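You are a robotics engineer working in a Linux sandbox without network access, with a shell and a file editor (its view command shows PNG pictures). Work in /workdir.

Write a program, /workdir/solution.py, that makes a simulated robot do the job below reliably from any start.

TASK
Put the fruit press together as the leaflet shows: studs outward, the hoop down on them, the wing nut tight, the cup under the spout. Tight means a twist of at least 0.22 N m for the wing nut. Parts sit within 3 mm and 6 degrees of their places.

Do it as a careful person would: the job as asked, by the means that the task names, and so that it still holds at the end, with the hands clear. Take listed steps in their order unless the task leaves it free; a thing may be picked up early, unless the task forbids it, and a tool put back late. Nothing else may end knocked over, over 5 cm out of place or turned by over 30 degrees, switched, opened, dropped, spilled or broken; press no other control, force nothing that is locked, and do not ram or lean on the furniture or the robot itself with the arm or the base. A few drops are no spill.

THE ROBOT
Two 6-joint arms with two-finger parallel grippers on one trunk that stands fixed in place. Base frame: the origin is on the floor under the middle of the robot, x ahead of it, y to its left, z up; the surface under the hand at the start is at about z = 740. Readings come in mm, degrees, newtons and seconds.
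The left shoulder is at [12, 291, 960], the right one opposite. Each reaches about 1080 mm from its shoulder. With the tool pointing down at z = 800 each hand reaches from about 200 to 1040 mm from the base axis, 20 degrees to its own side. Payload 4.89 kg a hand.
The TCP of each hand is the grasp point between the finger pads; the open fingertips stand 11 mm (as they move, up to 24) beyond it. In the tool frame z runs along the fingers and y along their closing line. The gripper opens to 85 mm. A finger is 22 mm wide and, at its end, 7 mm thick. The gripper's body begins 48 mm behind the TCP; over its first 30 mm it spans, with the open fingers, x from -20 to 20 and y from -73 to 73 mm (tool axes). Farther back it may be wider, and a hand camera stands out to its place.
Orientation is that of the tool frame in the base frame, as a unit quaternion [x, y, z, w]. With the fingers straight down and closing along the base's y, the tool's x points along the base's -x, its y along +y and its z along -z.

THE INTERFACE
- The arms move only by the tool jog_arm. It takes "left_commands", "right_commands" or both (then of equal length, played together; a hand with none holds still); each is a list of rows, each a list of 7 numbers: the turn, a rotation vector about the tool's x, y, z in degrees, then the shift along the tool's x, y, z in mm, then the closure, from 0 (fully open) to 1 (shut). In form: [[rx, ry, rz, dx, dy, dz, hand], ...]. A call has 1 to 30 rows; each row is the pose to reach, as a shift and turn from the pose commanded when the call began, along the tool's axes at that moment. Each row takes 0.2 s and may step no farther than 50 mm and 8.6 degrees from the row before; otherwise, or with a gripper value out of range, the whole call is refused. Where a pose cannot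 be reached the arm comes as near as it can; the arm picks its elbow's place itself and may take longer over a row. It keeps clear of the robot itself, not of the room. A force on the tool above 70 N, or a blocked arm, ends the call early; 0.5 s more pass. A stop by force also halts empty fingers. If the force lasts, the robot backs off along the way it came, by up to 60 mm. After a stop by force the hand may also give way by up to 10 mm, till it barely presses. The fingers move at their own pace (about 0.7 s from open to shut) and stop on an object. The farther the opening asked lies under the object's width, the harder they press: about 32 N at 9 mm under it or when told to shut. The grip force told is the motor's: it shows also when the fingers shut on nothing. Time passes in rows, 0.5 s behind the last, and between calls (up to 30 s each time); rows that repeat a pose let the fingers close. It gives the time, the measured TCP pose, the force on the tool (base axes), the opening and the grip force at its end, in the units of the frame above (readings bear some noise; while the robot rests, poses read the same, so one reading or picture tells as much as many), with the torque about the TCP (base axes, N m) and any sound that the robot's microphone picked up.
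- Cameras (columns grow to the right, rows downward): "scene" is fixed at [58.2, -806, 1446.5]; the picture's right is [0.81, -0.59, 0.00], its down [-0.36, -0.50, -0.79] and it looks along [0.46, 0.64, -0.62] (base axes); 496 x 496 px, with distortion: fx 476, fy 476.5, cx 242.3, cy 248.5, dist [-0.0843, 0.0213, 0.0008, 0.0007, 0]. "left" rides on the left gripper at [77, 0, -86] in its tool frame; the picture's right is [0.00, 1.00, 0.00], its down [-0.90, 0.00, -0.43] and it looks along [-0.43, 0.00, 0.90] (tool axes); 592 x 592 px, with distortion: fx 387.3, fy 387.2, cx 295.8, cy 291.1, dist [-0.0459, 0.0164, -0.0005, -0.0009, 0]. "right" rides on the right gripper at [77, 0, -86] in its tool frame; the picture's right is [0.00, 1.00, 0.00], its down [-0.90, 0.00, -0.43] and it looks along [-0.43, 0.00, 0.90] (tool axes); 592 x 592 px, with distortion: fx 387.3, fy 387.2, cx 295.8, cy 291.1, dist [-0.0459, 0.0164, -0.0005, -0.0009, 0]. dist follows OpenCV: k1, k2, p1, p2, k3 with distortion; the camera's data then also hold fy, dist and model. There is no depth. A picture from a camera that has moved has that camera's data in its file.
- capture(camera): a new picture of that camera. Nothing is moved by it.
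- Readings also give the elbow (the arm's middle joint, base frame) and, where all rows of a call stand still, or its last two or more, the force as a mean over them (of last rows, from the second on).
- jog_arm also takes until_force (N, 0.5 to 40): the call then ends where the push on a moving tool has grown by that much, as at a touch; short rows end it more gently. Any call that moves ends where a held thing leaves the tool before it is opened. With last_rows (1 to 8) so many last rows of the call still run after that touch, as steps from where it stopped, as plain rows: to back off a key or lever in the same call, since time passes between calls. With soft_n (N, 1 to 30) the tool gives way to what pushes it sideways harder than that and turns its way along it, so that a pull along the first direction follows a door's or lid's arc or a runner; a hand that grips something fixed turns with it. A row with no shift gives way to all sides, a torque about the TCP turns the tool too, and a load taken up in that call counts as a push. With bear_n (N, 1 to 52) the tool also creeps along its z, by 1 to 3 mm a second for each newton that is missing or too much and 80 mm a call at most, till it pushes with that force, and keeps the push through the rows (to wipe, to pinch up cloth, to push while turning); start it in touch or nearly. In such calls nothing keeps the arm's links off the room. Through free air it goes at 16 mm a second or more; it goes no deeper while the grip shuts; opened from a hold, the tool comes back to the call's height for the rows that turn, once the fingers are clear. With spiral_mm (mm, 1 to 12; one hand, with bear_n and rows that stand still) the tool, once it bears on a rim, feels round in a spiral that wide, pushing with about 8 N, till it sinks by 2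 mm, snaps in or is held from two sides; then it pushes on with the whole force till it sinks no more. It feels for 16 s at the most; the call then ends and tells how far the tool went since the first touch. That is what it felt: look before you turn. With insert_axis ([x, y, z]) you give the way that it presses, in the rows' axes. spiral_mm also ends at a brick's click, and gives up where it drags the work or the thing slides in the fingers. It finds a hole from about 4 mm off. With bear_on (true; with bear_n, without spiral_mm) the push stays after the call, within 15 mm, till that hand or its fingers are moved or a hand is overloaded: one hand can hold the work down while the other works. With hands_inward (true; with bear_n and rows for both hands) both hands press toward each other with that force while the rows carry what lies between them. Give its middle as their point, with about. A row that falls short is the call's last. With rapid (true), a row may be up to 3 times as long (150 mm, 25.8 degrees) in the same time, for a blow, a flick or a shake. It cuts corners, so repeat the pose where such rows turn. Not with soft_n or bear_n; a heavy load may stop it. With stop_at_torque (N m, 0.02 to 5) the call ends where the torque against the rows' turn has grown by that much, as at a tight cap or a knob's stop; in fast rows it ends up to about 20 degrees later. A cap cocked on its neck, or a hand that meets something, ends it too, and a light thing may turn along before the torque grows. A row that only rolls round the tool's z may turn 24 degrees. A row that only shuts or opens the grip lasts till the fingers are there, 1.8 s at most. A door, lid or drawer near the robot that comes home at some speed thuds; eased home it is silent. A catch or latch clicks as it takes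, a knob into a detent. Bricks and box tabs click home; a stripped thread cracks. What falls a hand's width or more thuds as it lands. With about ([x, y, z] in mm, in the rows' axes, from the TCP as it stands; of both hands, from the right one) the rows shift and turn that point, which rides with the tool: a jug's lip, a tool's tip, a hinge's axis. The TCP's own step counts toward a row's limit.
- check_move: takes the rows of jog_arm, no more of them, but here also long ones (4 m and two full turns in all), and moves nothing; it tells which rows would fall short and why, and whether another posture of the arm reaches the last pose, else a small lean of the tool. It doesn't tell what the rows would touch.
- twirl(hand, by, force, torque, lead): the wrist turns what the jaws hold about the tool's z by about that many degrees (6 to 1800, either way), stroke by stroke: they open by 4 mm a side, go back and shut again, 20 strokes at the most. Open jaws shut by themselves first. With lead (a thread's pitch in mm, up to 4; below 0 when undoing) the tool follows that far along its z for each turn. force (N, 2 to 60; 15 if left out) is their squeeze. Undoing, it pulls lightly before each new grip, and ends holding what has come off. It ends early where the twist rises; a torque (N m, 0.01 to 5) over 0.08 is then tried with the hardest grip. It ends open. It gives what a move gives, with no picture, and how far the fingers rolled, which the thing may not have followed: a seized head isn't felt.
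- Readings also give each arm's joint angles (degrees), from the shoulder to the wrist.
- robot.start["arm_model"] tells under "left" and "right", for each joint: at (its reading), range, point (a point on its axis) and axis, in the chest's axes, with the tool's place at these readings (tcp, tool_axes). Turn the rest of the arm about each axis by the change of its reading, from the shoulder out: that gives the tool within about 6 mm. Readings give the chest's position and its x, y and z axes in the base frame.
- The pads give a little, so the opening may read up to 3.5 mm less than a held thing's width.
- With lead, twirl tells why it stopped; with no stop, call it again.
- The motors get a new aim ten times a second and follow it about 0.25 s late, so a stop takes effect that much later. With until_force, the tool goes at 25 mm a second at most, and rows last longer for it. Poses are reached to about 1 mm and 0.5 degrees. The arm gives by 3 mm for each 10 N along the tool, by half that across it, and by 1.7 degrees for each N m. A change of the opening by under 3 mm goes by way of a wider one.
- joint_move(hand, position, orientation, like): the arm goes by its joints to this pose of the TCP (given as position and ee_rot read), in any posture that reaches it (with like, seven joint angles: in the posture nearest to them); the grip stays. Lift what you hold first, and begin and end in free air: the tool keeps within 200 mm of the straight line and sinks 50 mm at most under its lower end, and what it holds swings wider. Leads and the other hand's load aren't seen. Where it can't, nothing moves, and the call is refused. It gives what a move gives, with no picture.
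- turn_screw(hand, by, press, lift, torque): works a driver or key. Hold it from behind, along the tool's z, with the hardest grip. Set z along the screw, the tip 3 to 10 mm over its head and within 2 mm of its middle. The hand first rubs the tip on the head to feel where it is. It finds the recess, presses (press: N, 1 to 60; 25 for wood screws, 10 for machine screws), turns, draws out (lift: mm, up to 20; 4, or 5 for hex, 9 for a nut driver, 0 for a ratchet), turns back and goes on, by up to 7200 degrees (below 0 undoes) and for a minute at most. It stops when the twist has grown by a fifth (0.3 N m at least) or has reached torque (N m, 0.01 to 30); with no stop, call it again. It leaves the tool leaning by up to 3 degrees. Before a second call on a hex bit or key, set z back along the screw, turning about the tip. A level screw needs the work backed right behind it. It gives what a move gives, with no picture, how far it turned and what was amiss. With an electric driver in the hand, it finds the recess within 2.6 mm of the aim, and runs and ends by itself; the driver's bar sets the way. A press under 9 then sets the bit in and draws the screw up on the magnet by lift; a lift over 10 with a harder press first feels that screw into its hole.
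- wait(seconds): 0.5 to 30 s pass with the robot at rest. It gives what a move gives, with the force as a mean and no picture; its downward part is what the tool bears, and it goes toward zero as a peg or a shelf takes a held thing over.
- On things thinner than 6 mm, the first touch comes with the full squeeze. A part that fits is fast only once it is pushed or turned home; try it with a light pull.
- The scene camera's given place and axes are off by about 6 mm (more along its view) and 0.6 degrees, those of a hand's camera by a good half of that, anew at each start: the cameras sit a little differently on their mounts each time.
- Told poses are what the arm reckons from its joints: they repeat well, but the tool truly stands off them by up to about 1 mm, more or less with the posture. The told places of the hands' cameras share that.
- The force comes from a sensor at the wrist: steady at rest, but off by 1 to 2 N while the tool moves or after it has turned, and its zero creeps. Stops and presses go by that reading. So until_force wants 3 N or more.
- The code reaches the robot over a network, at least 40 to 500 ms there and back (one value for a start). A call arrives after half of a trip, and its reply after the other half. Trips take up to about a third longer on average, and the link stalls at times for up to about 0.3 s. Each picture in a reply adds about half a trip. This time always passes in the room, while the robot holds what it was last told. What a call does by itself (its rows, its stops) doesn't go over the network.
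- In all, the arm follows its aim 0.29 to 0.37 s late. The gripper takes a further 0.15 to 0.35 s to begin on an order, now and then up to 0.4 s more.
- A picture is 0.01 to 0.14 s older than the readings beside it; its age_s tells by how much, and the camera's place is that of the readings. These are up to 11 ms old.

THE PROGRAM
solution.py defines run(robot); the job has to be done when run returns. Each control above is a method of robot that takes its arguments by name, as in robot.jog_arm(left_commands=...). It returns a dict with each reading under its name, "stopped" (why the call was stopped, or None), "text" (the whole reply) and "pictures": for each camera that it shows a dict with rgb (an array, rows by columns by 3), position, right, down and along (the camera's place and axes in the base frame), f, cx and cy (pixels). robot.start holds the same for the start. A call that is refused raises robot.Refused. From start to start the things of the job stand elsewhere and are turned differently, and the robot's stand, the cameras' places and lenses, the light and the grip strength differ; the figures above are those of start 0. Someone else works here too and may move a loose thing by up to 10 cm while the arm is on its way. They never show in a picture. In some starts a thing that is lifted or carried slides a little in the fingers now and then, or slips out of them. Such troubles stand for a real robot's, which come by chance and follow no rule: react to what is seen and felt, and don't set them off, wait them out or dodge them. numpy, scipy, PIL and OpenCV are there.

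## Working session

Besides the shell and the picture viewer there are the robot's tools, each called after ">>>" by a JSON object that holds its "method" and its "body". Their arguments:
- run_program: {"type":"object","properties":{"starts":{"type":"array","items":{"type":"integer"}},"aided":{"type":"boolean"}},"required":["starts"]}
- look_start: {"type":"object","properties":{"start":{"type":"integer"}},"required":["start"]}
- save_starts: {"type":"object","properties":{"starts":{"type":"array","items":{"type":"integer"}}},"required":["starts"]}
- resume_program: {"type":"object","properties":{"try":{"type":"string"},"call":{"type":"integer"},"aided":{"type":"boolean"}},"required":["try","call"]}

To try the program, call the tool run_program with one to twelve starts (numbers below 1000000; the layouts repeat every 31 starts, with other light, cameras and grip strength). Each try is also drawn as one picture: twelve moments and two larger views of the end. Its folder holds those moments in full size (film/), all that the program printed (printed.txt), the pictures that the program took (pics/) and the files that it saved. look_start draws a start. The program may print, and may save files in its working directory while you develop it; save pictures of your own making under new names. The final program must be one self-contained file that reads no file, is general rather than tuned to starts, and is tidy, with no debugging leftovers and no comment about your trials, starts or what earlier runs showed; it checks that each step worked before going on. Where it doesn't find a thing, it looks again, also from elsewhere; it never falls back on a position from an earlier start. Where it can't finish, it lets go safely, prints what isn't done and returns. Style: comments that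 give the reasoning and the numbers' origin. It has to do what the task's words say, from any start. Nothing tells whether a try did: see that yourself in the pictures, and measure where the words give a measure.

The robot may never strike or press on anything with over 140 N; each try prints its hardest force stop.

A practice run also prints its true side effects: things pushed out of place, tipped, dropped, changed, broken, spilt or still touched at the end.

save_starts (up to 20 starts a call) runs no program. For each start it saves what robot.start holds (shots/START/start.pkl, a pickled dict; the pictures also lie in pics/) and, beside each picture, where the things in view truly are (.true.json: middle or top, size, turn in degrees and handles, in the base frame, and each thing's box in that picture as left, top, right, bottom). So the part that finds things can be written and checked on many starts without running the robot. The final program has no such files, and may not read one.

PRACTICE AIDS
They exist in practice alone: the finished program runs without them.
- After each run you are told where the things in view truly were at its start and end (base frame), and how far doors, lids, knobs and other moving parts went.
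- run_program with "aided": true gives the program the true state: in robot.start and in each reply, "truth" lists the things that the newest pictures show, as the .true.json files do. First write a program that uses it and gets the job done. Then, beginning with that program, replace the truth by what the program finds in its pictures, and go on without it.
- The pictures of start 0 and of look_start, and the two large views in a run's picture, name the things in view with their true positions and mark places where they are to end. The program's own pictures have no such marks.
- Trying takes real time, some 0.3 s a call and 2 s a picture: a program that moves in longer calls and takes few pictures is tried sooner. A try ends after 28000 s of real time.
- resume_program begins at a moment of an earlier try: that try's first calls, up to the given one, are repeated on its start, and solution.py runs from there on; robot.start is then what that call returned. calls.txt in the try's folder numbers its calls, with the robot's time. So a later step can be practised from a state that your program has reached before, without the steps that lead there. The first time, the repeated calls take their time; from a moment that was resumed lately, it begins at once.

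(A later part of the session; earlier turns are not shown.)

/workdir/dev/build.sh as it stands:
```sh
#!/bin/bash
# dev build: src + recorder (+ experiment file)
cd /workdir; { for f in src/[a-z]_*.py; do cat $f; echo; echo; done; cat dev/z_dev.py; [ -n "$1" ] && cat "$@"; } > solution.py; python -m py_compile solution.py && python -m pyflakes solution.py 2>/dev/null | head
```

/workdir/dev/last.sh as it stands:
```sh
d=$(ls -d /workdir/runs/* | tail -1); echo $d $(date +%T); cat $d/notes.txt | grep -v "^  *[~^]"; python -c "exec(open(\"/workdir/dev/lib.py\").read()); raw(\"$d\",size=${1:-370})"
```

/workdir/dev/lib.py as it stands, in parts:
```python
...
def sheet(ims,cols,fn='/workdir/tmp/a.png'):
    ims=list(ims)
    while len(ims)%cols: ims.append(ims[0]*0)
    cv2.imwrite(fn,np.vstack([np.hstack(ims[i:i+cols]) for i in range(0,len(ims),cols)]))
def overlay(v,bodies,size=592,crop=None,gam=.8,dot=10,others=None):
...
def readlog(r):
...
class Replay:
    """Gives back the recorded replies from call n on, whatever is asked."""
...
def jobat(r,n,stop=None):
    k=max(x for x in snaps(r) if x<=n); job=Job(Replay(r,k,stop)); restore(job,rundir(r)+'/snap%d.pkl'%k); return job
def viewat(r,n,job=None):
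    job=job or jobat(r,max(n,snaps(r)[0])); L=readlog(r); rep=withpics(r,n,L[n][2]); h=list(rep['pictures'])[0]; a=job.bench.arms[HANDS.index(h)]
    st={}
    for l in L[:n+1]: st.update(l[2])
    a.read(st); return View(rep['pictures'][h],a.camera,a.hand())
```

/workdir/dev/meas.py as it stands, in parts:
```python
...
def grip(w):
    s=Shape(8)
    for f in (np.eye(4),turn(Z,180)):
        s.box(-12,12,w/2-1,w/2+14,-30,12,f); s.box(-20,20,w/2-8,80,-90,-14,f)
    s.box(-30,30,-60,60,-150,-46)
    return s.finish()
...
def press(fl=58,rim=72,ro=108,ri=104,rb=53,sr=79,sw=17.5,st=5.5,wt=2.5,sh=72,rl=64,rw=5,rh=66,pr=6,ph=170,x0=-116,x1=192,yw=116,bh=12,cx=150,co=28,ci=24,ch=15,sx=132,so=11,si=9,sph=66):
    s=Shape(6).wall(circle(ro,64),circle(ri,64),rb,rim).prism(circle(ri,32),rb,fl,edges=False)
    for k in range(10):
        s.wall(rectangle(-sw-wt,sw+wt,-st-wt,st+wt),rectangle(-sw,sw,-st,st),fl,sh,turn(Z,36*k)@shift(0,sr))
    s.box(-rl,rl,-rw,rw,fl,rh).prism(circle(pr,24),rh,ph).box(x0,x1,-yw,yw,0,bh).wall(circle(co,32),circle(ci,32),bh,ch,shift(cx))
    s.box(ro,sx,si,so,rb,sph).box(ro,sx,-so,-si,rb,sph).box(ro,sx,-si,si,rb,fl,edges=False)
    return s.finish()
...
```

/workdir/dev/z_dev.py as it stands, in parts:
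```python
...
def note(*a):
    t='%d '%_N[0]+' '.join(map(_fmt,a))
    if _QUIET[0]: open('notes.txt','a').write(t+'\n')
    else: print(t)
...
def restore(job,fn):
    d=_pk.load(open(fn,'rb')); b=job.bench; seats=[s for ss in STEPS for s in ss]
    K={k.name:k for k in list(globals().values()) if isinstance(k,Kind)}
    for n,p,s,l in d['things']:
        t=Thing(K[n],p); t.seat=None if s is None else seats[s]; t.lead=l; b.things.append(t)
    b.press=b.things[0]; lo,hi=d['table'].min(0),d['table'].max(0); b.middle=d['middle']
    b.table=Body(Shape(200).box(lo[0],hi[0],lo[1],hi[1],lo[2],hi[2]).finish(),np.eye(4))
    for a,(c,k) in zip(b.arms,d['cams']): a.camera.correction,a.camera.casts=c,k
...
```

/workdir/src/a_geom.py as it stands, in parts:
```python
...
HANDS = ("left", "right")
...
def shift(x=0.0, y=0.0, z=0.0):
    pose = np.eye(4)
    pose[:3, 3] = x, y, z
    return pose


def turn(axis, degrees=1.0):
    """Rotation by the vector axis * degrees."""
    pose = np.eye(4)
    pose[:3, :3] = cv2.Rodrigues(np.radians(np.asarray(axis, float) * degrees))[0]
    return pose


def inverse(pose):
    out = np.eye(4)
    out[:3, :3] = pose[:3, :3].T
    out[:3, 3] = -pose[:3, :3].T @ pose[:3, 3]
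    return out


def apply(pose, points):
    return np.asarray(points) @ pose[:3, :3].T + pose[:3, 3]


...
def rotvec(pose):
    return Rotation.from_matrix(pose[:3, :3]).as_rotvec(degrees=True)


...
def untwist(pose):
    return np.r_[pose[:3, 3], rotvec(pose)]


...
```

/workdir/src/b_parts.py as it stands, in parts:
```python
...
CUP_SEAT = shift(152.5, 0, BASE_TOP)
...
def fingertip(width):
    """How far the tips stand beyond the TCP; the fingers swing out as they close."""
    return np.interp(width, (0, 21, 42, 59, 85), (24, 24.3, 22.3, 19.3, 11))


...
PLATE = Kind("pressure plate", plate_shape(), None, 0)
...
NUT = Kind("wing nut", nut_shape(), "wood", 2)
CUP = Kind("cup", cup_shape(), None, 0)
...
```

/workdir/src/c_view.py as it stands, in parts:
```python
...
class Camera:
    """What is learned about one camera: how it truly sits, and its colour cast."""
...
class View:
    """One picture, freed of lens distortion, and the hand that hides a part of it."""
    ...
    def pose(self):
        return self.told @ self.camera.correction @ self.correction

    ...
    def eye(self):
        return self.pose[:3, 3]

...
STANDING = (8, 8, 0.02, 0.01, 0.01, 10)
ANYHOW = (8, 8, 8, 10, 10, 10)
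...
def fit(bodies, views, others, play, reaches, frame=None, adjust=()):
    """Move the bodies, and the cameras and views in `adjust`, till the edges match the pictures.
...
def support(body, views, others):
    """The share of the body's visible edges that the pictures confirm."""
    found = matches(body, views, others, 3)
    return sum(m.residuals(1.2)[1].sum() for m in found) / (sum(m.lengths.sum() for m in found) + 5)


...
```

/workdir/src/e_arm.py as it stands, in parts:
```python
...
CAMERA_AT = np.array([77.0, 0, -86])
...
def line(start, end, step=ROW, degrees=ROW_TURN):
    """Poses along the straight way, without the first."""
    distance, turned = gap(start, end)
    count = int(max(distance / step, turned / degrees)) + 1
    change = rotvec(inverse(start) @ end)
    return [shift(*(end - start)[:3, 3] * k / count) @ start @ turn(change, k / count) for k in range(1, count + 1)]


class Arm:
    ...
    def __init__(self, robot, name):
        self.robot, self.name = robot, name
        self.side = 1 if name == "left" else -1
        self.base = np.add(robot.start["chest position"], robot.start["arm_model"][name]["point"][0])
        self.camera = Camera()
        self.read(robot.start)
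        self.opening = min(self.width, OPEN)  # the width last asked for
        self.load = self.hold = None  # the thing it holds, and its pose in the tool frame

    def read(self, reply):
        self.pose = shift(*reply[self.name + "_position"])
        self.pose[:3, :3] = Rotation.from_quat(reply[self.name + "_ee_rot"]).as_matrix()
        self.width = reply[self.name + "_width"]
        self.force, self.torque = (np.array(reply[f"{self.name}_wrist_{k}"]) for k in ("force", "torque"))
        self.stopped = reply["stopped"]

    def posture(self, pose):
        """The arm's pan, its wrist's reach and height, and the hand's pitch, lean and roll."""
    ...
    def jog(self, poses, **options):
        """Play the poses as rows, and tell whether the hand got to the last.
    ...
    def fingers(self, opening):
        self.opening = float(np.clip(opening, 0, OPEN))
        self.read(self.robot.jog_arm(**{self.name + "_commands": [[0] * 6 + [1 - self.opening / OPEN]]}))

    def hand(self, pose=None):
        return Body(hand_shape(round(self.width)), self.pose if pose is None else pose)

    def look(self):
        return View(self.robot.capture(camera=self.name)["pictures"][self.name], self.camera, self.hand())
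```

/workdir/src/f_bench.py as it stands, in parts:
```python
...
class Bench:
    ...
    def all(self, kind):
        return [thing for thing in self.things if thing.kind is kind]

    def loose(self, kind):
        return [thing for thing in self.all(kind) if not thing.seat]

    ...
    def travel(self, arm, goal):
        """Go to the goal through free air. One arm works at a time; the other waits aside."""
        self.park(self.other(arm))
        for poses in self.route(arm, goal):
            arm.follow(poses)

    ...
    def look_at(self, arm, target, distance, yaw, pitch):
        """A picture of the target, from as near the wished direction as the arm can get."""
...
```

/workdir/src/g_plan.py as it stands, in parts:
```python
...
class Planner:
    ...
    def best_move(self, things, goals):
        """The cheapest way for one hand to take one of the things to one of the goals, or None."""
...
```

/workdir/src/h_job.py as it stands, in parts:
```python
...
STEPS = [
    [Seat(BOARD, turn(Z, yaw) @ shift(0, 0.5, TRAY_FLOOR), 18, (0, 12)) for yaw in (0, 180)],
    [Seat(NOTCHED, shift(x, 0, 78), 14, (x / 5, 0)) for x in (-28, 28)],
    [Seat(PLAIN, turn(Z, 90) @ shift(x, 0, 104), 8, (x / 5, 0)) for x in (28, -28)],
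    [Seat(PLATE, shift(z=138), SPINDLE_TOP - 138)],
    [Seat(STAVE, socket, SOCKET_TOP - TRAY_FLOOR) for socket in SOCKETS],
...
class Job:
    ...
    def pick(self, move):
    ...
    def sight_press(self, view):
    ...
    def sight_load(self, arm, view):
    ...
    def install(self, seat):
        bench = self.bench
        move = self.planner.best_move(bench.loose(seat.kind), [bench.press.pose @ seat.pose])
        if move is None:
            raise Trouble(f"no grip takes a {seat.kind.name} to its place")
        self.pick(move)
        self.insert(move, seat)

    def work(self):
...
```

View /workdir/tmp/a.png

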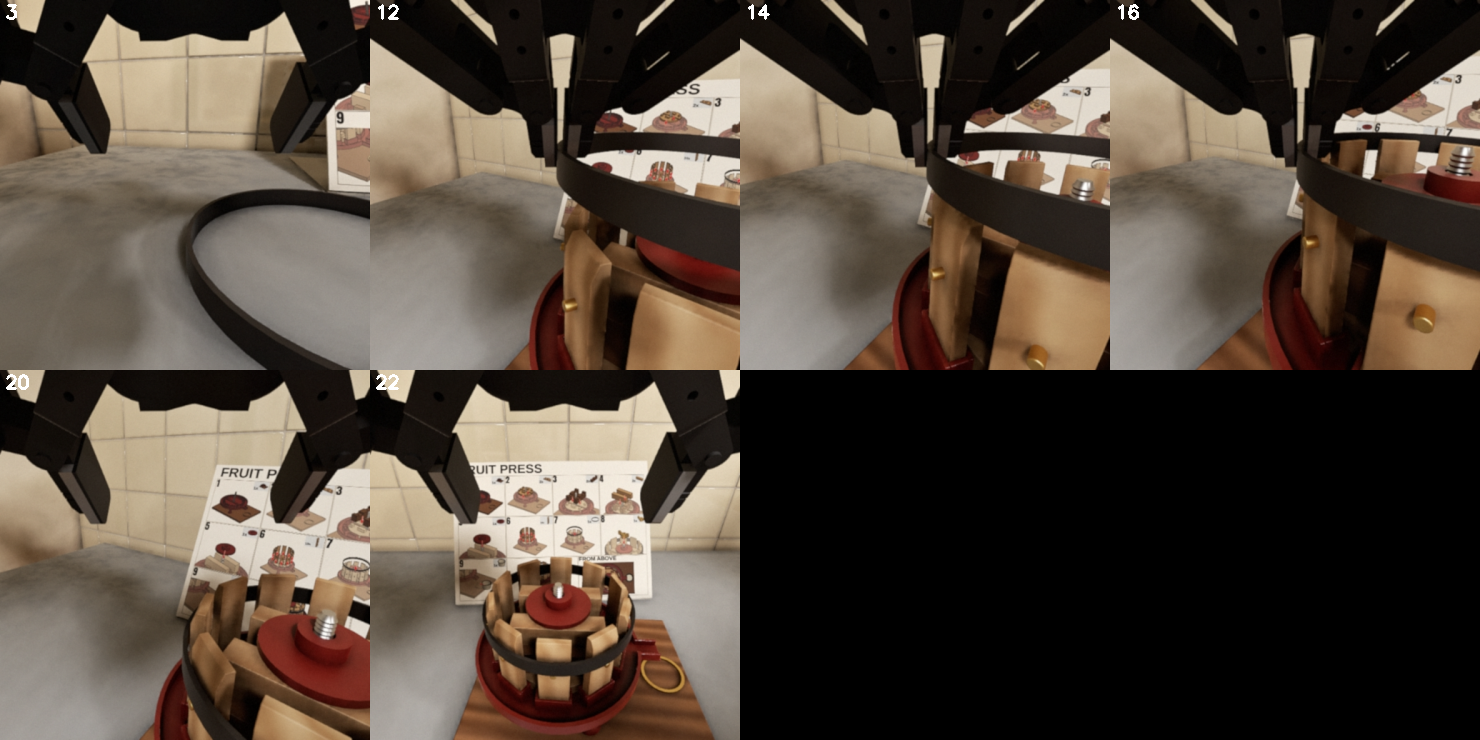

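```bash
cd /workdir; cat > dev/x2.py <<'E'
def experiment(robot):
    job=Job(robot); restore(job,'/workdir/runs/011_start2/snap358.pkl'); b=job.bench; press=b.press
    seat=STEPS[6][0]
    move=job.planner.best_move(b.loose(NUT),[press.pose@seat.pose]); arm=move.arm
    note(move.arm.name,apply(move.grip.frame,fingertip(24)*Z),move.pick.opening,move.place.opening)
    job.pick(move); arm.read(robot.wait(seconds=.5)); note('F',arm.force,arm.torque*100,arm.width)
    tool=lambda z,a=0:press.pose @ seat.pose @ shift(0,0, z) @ turn(Z,a0-a) @ inverse(arm.hold)
    a0=0
    a0=-min(range(0,360,5),key=lambda a:abs(arm.posture(tool(0,a))[5]-150))
    b.travel(arm,tool(30))
    view=arm.look(); job.sight_press(view); job.sight_load(arm,view)
    arm.move(tool(21),4); arm.move(tool(17),4)
    f=arm.force; t=arm.torque
    def st(tag): note(tag,(arm.pose-tool(0))[:3,3],'roll %.0f'%arm.posture(arm.pose)[5],arm.force-f,(arm.torque-t)*100,arm.width,robot.last['text'].split('chest axes')[1].split('\n',1)[1:])
    arm.jog(line(arm.pose,tool(6),1.),until_force=4); st('down')
    arm.look()
    def spin(deg,step=15,lead=0,**k):
        n=int(abs(deg)/step)
        rows=[[0,0,deg*(i+1)/n,0,0,lead*deg*(i+1)/n/360,1-arm.opening/85] for i in range(n)]
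        arm.read(robot.jog_arm(**{arm.name+'_commands':rows},**k))
    for i in range(3): spin(90,10,bear_n=4); st('turn')
    arm.look()
    for i in range(12):
        arm.fingers(70); spin(-180,20); arm.fingers(14); st('shut')
        spin(180,10,bear_n=3,stop_at_torque=.12); st('turn')
        if arm.stopped: break
    arm.read(robot.wait(seconds=.5)); st('wait')
    for i in range(6):
        spin(3,1); st('tight')
        if abs(arm.torque-t)[2]>.32: break
    arm.read(robot.wait(seconds=1)); st('wait')
    arm.fingers(70); st('open'); arm.load=None
    arm.move(shift(z=60)@arm.pose,12); arm.look()
    move.pick.thing.pose=press.pose@seat.pose
    job.install(STEPS[7][0])
    b.look_at(b.arms[1],press.pose[:3,3]+[0,-60,100],300,30,55)
E
dev/build.sh dev/x2.py
```

```text
(no output)
```

>>> {"method": "resume_program", "body": {"try": "011_start2", "call": 358}}

```text
start 2: the program ran to its end; ended at 816 s after 69 calls; force stops 0; side effects: none; picture: runs/015_start2/film.png
truly, at the start (base frame, mm): press base middle [613.0, -26.0, 825.0], turned -94.0 degrees; basket stave middle [437.0, 459.0, 789.0], turned -7.0 degrees; basket stave middle [498.0, 331.0, 789.0], turned -46.0 degrees; basket stave middle [320.0, 223.0, 789.0], turned 87.0 degrees; basket stave middle [564.0, 430.0, 789.0], turned 18.0 degrees; basket stave middle [369.0, -162.0, 789.0], turned -8.0 degrees; basket stave middle [509.0, 441.0, 789.0], turned -98.0 degrees; basket stave middle [464.0, 418.0, 789.0], turned 155.0 degrees; basket stave middle [340.0, 167.0, 789.0], turned -162.0 degrees; basket stave middle [515.0, 238.0, 789.0], turned 129.0 degrees; basket stave middle [513.0, 190.0, 789.0], turned 151.0 degrees; iron hoop middle [645.0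, 261.0, 748.0], turned -176.0 degrees; half round board middle [388.0, -380.0, 754.0], turned -90.0 degrees; notched block middle [689.0, -261.0, 757.0], turned -135.0 degrees; plain block middle [612.0, -409.0, 757.0], turned 100.0 degrees; half round board middle [479.0, -480.0, 754.0], turned 78.0 degrees
truly, at the end (base frame, mm): press base middle [613.0, -26.0, 825.0], turned -94.0 degrees; basket stave middle [585.0, -67.0, 853.0], turned -22.0 degrees; basket stave middle [551.0, 63.0, 853.0], turned -129.0 degrees; basket stave middle [679.0, -44.0, 853.0], turned 50.0 degrees; basket stave middle [636.0, -71.0, 853.0], turned 14.0 degrees; basket stave middle [699.0, 5.0, 853.0], turned 86.0 degrees; basket stave middle [595.0, 91.0, 853.0], turned -166.0 degrees; basket stave middle [646.0, 87.0, 853.0], turned 158.0 degrees; basket stave middle [685.0, 55.0, 853.0], turned 122.0 degrees; basket stave middle [545.0, -35.0, 853.0], turned -58.0 degrees; basket stave middle [533.0, 15.0, 853.0], turned -94.0 degrees; iron hoop middle [645.0, 261.0, 748.0], turned -176.0 degrees; half round board middle [655.0, 8.0, 818.0], turned -94.0 degrees; notched block middle [614.0, -18.0, 835.0], turned -94.0 degrees; plain block middle [588.0, 11.0, 861.0], turned 176.0 degrees; half round board middle [576.0, 12.0, 818.0], turned 86.0 degrees
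```

```bash
/workdir/dev/last.sh 300
```

```text
/workdir/runs/015_start2 00:17:47
0 left [0 0 7.9] 45 33
3 pick wing nut [-0.2 -0.7 -0.1] 0.68 0.00
7   width 24.90 24.60
9 F [0.3 0 -1.2] [0 3 -1] 24.90
13   press [-0.4 0.6 -0.1 0 0.1 0] 0.58
13   load [2.1 -0.8 -1.9 0.1 -1.7 0.1] 0.64 [1.2 -0.8 -0.5 0 -0.8 0] 0.64
16 down [0 -0.4 10.6] roll 151 [-3.9 -1.5 -3.6] [15 -77 -2] 24.90 ["stopped in row 9 (left hand): the force on the tool changed by as much as was asked; the commanded pose now lies on the row's line, as far along as the tool got"]
18 turn [0.9 -0.4 9.9] roll 62 [-3.5 -2.1 -1.7] [24 -109 1] 24.90 []
19 turn [0.5 -1.2 9.3] roll -28 [-8.1 -4.5 -0.2] [13 -144 -1] 24.90 []
20 turn [0.1 -0.9 8.8] roll -119 [-9.6 -4.4 -0.8] [25 -164 -1] 24.90 []
24 shut [0.2 -0.7 4.9] roll 61 [-3.8 -3.7 -5.4] [11 -107 -4] 24.90 []
25 turn [0.2 -0.7 3.7] roll -118 [-9.9 -4.2 -1.2] [15 -167 -1] 24.90 []
28 shut [0.9 -0.3 -0.2] roll 62 [-4.4 -3.6 -5.4] [14 -112 -2] 24.90 []
29 turn [-0.2 -1 -1.3] roll -118 [-9.6 -4.9 -1.4] [27 -166 -2] 24.90 []
32 shut [0.5 -0.6 -5.2] roll 62 [-3.9 -3.6 -5.7] [13 -106 -3] 24.90 []
33 turn [0 -0.9 -6.4] roll -118 [-10.1 -4.5 -1.6] [26 -168 -1] 24.90 []
36 shut [0.6 -0.4 -7.6] roll 61 [-4.6 -2.1 -1] [9 -101 -2] 24.90 []
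37 turn [0.8 -1.3 -8] roll -21 [-7.4 -2.4 -6.2] [28 -139 -17] 24.90 ['stopped in row 9 (left hand): the torque grew by the amount asked; the commanded pose is now the measured one']
38 wait [0.8 -1.3 -8] roll -21 [-7.2 -2.2 -7.6] [24 -141 -12] 24.90 []
39 tight [0.8 -1.3 -8] roll -24 [-7.6 -2.2 -8.4] [20 -147 5] 24.90 []
40 tight [0.8 -1.4 -8] roll -27 [-7.9 -2.5 -8.1] [23 -147 7] 24.90 []
41 tight [0.8 -1.4 -8] roll -29 [-7.5 -2 -7.8] [18 -143 8] 24.90 []
42 tight [0.8 -1.4 -8] roll -32 [-7.6 -2.6 -8.2] [26 -147 1] 24.90 []
43 tight [0.8 -1.4 -8] roll -36 [-8.1 -1.7 -8.3] [17 -151 3] 24.90 []
44 tight [0.7 -1.4 -8] roll -39 [-8 -2.3 -7.9] [24 -151 3] 24.90 []
45 wait [0.7 -1.4 -8] roll -39 [-8 -2.3 -8.4] [22 -152 -1] 24.90 []
46 open [0.7 -1.4 -7.8] roll -39 [-8.2 -2.3 -8.2] [22 -154 -4] 70.30 []
51 pick cup [-0.9 -0.2 5.3] 0.69 0.00
55   width 54.30 56
60   press [0.3 -2.2 -0.7 -0.1 -0.1 0] 0.57
60   load [2 0.8 -2.1 -0.1 1.7 0] 0.74 [1.8 0.7 -1.4 0 -0.3 0] 0.69
63   peck 0 0 [0.2 0.5 -0.5] [0.4 0 1.9] [3.6 0.9 2.6]
67   press [-0.7 0 -0.1 0 0.1 -0.1] 0.67
67   sits [0.4 0.6 0.9 0.1 -0.1 0.5] 0.69
69 END real 392 cpu 3 clock 816
```

View /workdir/tmp/a.png

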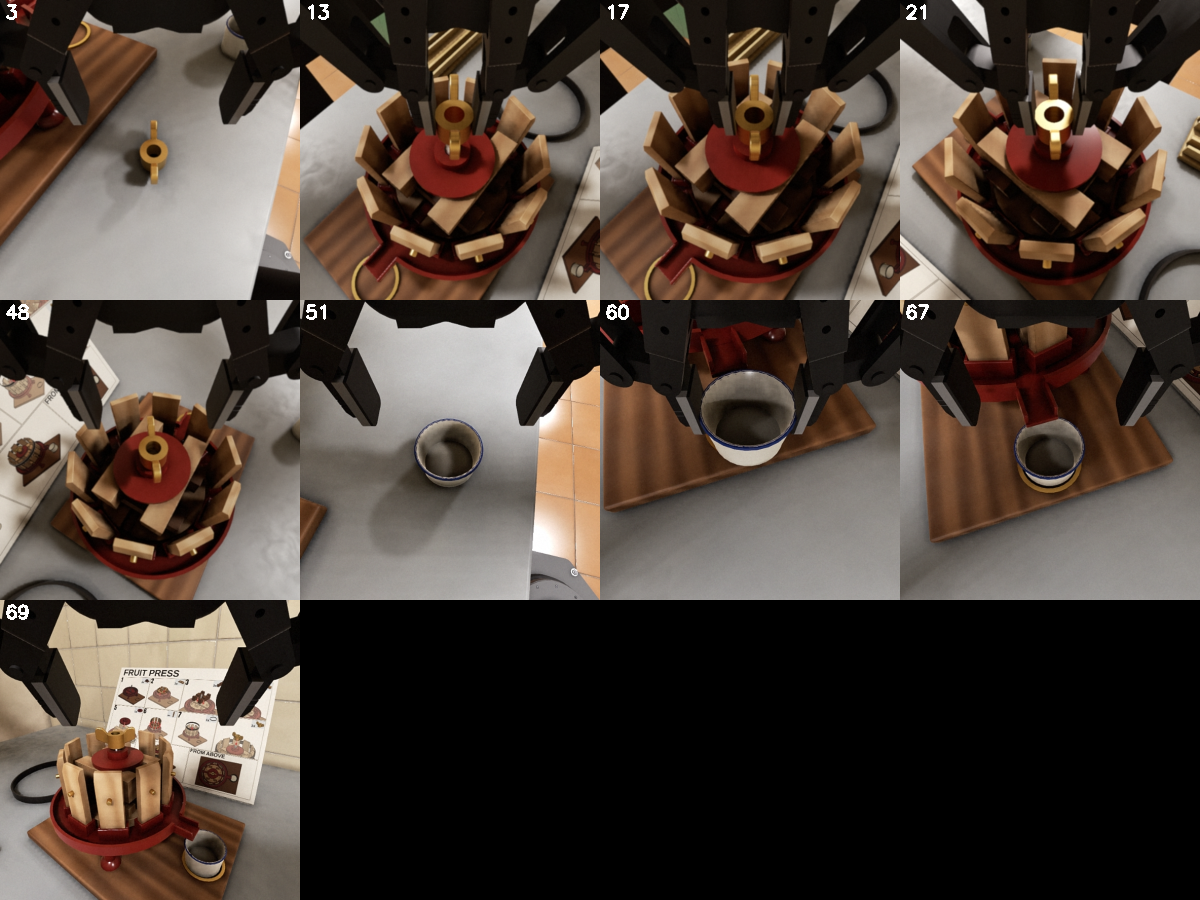

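```bash
cd /workdir; cat > dev/fl.py <<'E'
exec(open('/workdir/dev/lib.py').read())
L=readlog(sys.argv[1])
for n in range(int(sys.argv[2]),min(len(L),int(sys.argv[3])+1)):
    c,k,r=L[n]
    h=k.get('camera') or k.get('hand') or ('left' if 'left_commands' in k else 'right' if 'right_commands' in k else h)
    if c=='capture': print(n,'pic',h); continue
    print(n,h[0],len(k.get(h+'_commands',[])),*[a[:5] for a in k if 'commands' not in a],r[h+'_position'],'w',r[h+'_width'],'F',*r[h+'_wrist_force'],'T',*r[h+'_wrist_torque'],'roll',r[h+'_joint angles'][-1],(r['stopped'] or '')[11:70])
E
python dev/fl.py 015_start2 6 29; python dev/fl.py 015_start2 59 65
```

```text
6 l 9 until [429.2, -37.9, 771.9] w 45.1 F 0.4 -0.3 0.0 T 0.03 0.05 0.0 roll -25.1 
7 l 1 [429.2, -37.9, 772.0] w 24.9 F 0.1 -0.2 0.2 T 0.03 -0.01 0.0 roll -25.1 
8 l 4 [429.0, -37.9, 792.2] w 24.9 F 0.2 0.0 -1.4 T 0.0 0.03 -0.01 roll -25.1 
9 l 0 secon [429.0, -37.9, 792.0] w 24.9 F 0.3 0.0 -1.2 T 0.0 0.03 -0.01 roll -25.1 
10 l 22 [521.8, -21.8, 971.4] w 24.9 F 2.3 0.6 1.1 T -0.08 0.45 0.02 roll 63.2 
11 l 13 [616.1, 10.0, 972.0] w 24.9 F 3.7 1.0 2.9 T -0.11 0.72 0.03 roll 151.4 
12 l 3 [616.0, 10.1, 959.1] w 24.9 F 4.1 1.2 3.2 T -0.15 0.77 0.03 roll 151.4 
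13 pic left
14 l 4 [615.5, 11.1, 948.6] w 24.9 F 3.8 0.6 3.7 T -0.04 0.73 0.03 roll 151.7 
15 l 2 [614.8, 10.1, 945.1] w 24.9 F 4.1 1.1 3.5 T -0.1 0.77 0.02 roll 151.3 
16 l 13 until [615.1, 10.4, 938.5] w 24.9 F 0.2 -0.4 -0.1 T 0.05 0.0 0.0 roll 151.4 row 9 (left hand): the force on the tool changed by as much
17 pic left
18 l 9 bear_ [616.0, 10.4, 937.8] w 24.9 F 0.6 -1.0 1.8 T 0.14 -0.32 0.03 roll 61.5 
19 l 9 bear_ [615.6, 9.6, 937.2] w 24.9 F -4.0 -3.4 3.3 T 0.03 -0.67 0.01 roll -28.3 
20 l 9 bear_ [615.2, 9.9, 936.7] w 24.9 F -5.5 -3.3 2.7 T 0.15 -0.87 0.01 roll -118.6 
21 pic left
22 l 1 [615.2, 9.9, 936.7] w 70.0 F -5.0 -1.4 -6.0 T 0.14 -0.95 -0.02 roll -118.6 
23 l 9 [614.9, 10.6, 932.6] w 70.0 F -1.5 -0.6 -2.3 T 0.05 -0.3 -0.01 roll 61.5 
24 l 1 [615.3, 10.1, 932.8] w 24.9 F 0.3 -2.6 -1.9 T 0.01 -0.3 -0.02 roll 61.4 
25 l 18 bear_ stop_ [615.3, 10.1, 931.6] w 24.9 F -5.8 -3.1 2.3 T 0.05 -0.9 0.01 roll -118.3 
26 l 1 [615.3, 10.1, 931.6] w 70.8 F -5.0 -1.4 -5.8 T 0.12 -0.97 -0.02 roll -118.3 
27 l 9 [615.6, 11.2, 927.8] w 70.8 F -1.6 -0.7 -2.0 T 0.07 -0.31 -0.02 roll 61.7 
28 l 1 [616.0, 10.5, 927.7] w 24.9 F -0.3 -2.5 -1.9 T 0.04 -0.35 0.0 roll 61.7 
29 l 18 bear_ stop_ [614.9, 9.8, 926.6] w 24.9 F -5.5 -3.8 2.1 T 0.17 -0.89 0.0 roll -118.2 
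59 r 5 [605.1, -164.2, 811.5] w 54.3 F -3.4 0.8 -2.1 T -0.34 -0.41 0.05 roll -55.8 
60 pic right
61 r 5 [605.0, -162.1, 796.8] w 54.3 F -3.6 -0.1 -2.0 T -0.19 -0.45 0.06 roll -56.1 
62 r 6 [606.6, -140.1, 795.5] w 54.3 F -3.2 -0.2 -2.5 T -0.18 -0.39 0.05 roll -53.9 
63 r 8 until [606.8, -140.6, 790.9] w 54.3 F 0.4 0.7 0.1 T -0.11 0.04 -0.01 roll -54.0 row 6 (right hand): the force on the tool changed by as muc
64 r 1 [606.8, -140.6, 791.0] w 64.4 F 0.2 0.6 0.0 T -0.09 0.04 0.02 roll -53.5 
65 r 6 [606.2, -140.9, 840.9] w 64.4 F -0.1 0.9 -0.4 T -0.14 0.0 -0.02 roll -53.4 
```

```bash
cd /workdir; cat > tmp/b1.py <<'E'
exec(open('/workdir/dev/lib.py').read())
def solve(P,tag):
    A=np.vstack([np.c_[np.eye(3),T[:3,:3]] for T,c in P]); y=np.concatenate([c['position']-T[:3,3] for T,c in P])
    x=np.linalg.lstsq(A,y,rcond=None)[0]; e=(A@x-y).reshape(-1,3)
    R=[]
    for T,c in P:
        M=np.eye(4); M[:3,:3]=T[:3,:3].T@np.array([c[k] for k in ('right','down','along')]).T; R.append(M)
    r=np.array([rotvec(M@inverse(R[0])) for M in R])
    print(tag,len(P),'base',x[:3],'tool',x[3:],'res',e.std(0),'rot',r.std(0),R[0][:3,2].round(3).tolist())
for r in ('011_start2','011_start0'):
    L=readlog(r)
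    for h in HANDS:
        P=[]
        for c,k,rep in L[1:]:
            if h in (rep.get('pictures') or {}):
                T=shift(*rep[h+'_position']); T[:3,:3]=Rotation.from_quat(rep[h+'_ee_rot']).as_matrix(); P.append((T,rep['pictures'][h]))
        solve(P,r+h)
L=readlog('011_start2'); print([ (L[n][2]['left_position'],L[n][2]['left_ee_rot']) for n in (185,186)], L[186][2]['pictures']['left']['along'].tolist())
for s in (1,3,6,7):
    D=pickle.load(open(sorted(glob.glob(f'/workdir/runs/00[89]_start{s}/log.pkl'))[0],'rb'))
    for h in HANDS:
        P=[]
        for l in D['log']:
            if l['h']==h: T=np.eye(4); T[:3,3],T[:3,:3]=l['pose']; P.append((T,l['pic']))
        solve(P,str(s)+h)
E
python tmp/b1.py
```

```text
Traceback (most recent call last):
  File "/workdir/tmp/b1.py", line 16, in <module>
    T=shift(*rep[h+'_position']); T[:3,:3]=Rotation.from_quat(rep[h+'_ee_rot']).as_matrix(); P.append((T,rep['pictures'][h]))
             ~~~^^^^^^^^^^^^^^^
KeyError: 'left_position'
```

```bash
cd /workdir; sed -i 's/        for c,k,rep in L\[1:\]:/        rep=dict(L[0][2])\n        for c,k,r_ in L[1:]:\n            rep.update(r_)/; s/for n in (185,186)/for n in (184,185)/' tmp/b1.py; python tmp/b1.py
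```

```text
011_start2left 32 base [1.06 0.18 0.23] tool [ 76.79   0.04 -86.09] res [0.18 0.15 0.14] rot [0.07 0.06 0.04] [-0.429, 0.0, 0.903]
011_start2right 39 base [-0.19 -0.03  0.54] tool [ 77.06   0.03 -85.92] res [0.16 0.18 0.19] rot [0.06 0.07 0.04] [-0.429, 0.002, 0.903]
011_start0left 11 base [-0.08  0.72  0.28] tool [ 76.87   0.03 -86.02] res [0.24 0.11 0.22] rot [0.06 0.08 0.03] [-0.43, -0.002, 0.903]
011_start0right 16 base [ 0.12 -0.15  1.28] tool [ 76.9    0.   -85.22] res [0.1  0.21 0.19] rot [0.06 0.06 0.04] [-0.43, -0.001, 0.903]Traceback (most recent call last):
  File "/workdir/tmp/b1.py", line 20, in <module>
    L=readlog('011_start2'); print([ (L[n][2]['left_position'],L[n][2]['left_ee_rot']) for n in (184,185)], L[186][2]['pictures']['left']['along'].tolist())
                                                                                                            ~~~~~~~~~~~~~~~~~~~~~^^^^^^^^
KeyError: 'left'
```

```bash
cd /workdir; python - <<'E'
p='/workdir/src/e_arm.py'; s=open(p).read()
s=s.replace("""        self.camera = Camera()
        self.read(robot.start)
""","""        self.camera = Camera()
        self.bias, self.pictures = np.zeros(3), 0  # the tool's reading is up to 1 mm off the camera's told place
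        self.read(robot.start)
""")
s=s.replace("""shift(*reply[self.name + "_position"])""","""shift(*self.bias + reply[self.name + "_position"])""")
s=s.replace("""        return View(self.robot.capture(camera=self.name)["pictures"][self.name], self.camera, self.hand())
""","""        picture = self.robot.capture(camera=self.name)["pictures"][self.name]
        self.pictures += 1
        change = (picture["position"] - apply(self.pose, CAMERA_AT)) / self.pictures
        self.bias, self.pose = self.bias + change, shift(*change) @ self.pose
        return View(picture, self.camera, self.hand())
""")
open(p,'w').write(s)
E
cat > dev/rp.py <<'E'
exec(open('/workdir/dev/lib.py').read())
r=sys.argv[1]; a=int(sys.argv[2]); b=int(sys.argv[3])
job=jobat(r,a,b) if a else Job(Replay(r,0,b))
try: job.work()
except EndOfLog as e: print('end of log',e)
E
python dev/rp.py 011_start2 0 358 | grep -e load -e end
```

```text
54   load [-0.2 0.2 0.1 0.1 -0.6 -0.1] 0.81 [-0.2 0.1 0.1 0.1 -0.5 -0.1] 0.81
74   load [-0.6 0.3 -0.2 0.1 1.6 -0.2] 0.72 [-0.5 0.2 -0.3 0 1.3 -0.2] 0.73
93   load [-0.2 0.7 0.3 -0.2 -1.2 0] 0.73 [-0.2 0.7 0.2 0 -1 0] 0.71
112   load [-0.4 0.5 0.6 0 -0.5 0.4] 0.78 [0 0.5 0.2 0 -0.1 0.3] 0.81
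131   load [-1.2 0.5 0.6 0.2 0 0] 0.85 [-0.9 0.5 0.1 0.1 -0.1 0] 0.84
149   load [-0.9 0.3 0.2 0 0.2 -0.1] 0.81 [-0.8 0.3 0 0 0.1 0] 0.81Traceback (most recent call last):
  File "/workdir/dev/rp.py", line 4, in <module>
    try: job.work()
         ~~~~~~~~^^
  File "/workdir/src/h_job.py", line 141, in work
    self.install(seat)
    ~~~~~~~~~~~~^^^^^^
  File "/workdir/src/h_job.py", line 129, in install
    self.pick(move)
    ~~~~~~~~~^^^^^^
  File "/workdir/src/h_job.py", line 43, in pick
    bench.travel(arm, shift(*55 * away(tool)) @ tool)
    ~~~~~~~~~~~~^^^^^^^^^^^^^^^^^^^^^^^^^^^^^^^^^^^^^
  File "/workdir/src/f_bench.py", line 89, in travel
    arm.follow(poses)
    ~~~~~~~~~~^^^^^^^
  File "/workdir/src/e_arm.py", line 106, in follow
    raise Trouble(f"the {self.name} arm stopped short: {self.stopped}")
Trouble: the right arm stopped short: None
```

```bash
cd /workdir; cat > tmp/c2.py <<'E'
exec(open('/workdir/dev/lib.py').read())
job=jobat('011_start2',358); b=job.bench; press=b.press
V=[viewat('015_start2',n,job) for n in (67,69)]
fit([press],V,b.things,STANDING,(6,4,3),adjust=V)
cup=b.all(CUP)[0]; cup.pose=press.pose@CUP_SEAT
fit([cup],V,b.things,ANYHOW,(6,4,3)); print(untwist(inverse(press.pose@CUP_SEAT)@cup.pose),support(cup,V,b.things))
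nut=b.all(NUT)[0]
V2=[viewat('015_start2',n,job) for n in (48,69)]; fit([press],V2,b.things,STANDING,(6,4,3),adjust=V2)
res=[]
for a in range(0,180,10):
    nut.pose=press.pose@shift(z=160)@turn(Z,a); fit([nut],V2,b.things,(1,1,5,.3,.3,10),(8,4,3)); res.append((support(nut,V2,b.things),a,nut.pose))
s,a,nut.pose=max(res); print(s,untwist(inverse(press.pose)@nut.pose))
sheet([overlay(v,[cup,press],400,[*cup.centre,45],others=b.things) for v in V]+[overlay(V2[1],[nut]+b.all(PLATE),400,[*nut.centre,40],others=b.things)],3)
E
python tmp/c2.py
```

```text
[-0.63 -0.3  -0.78 -0.93 -1.05 -0.02] 0.6831381636297403
0.6585513155392394 [ -0.15   0.28 161.14  -0.     0.    35.69]
```

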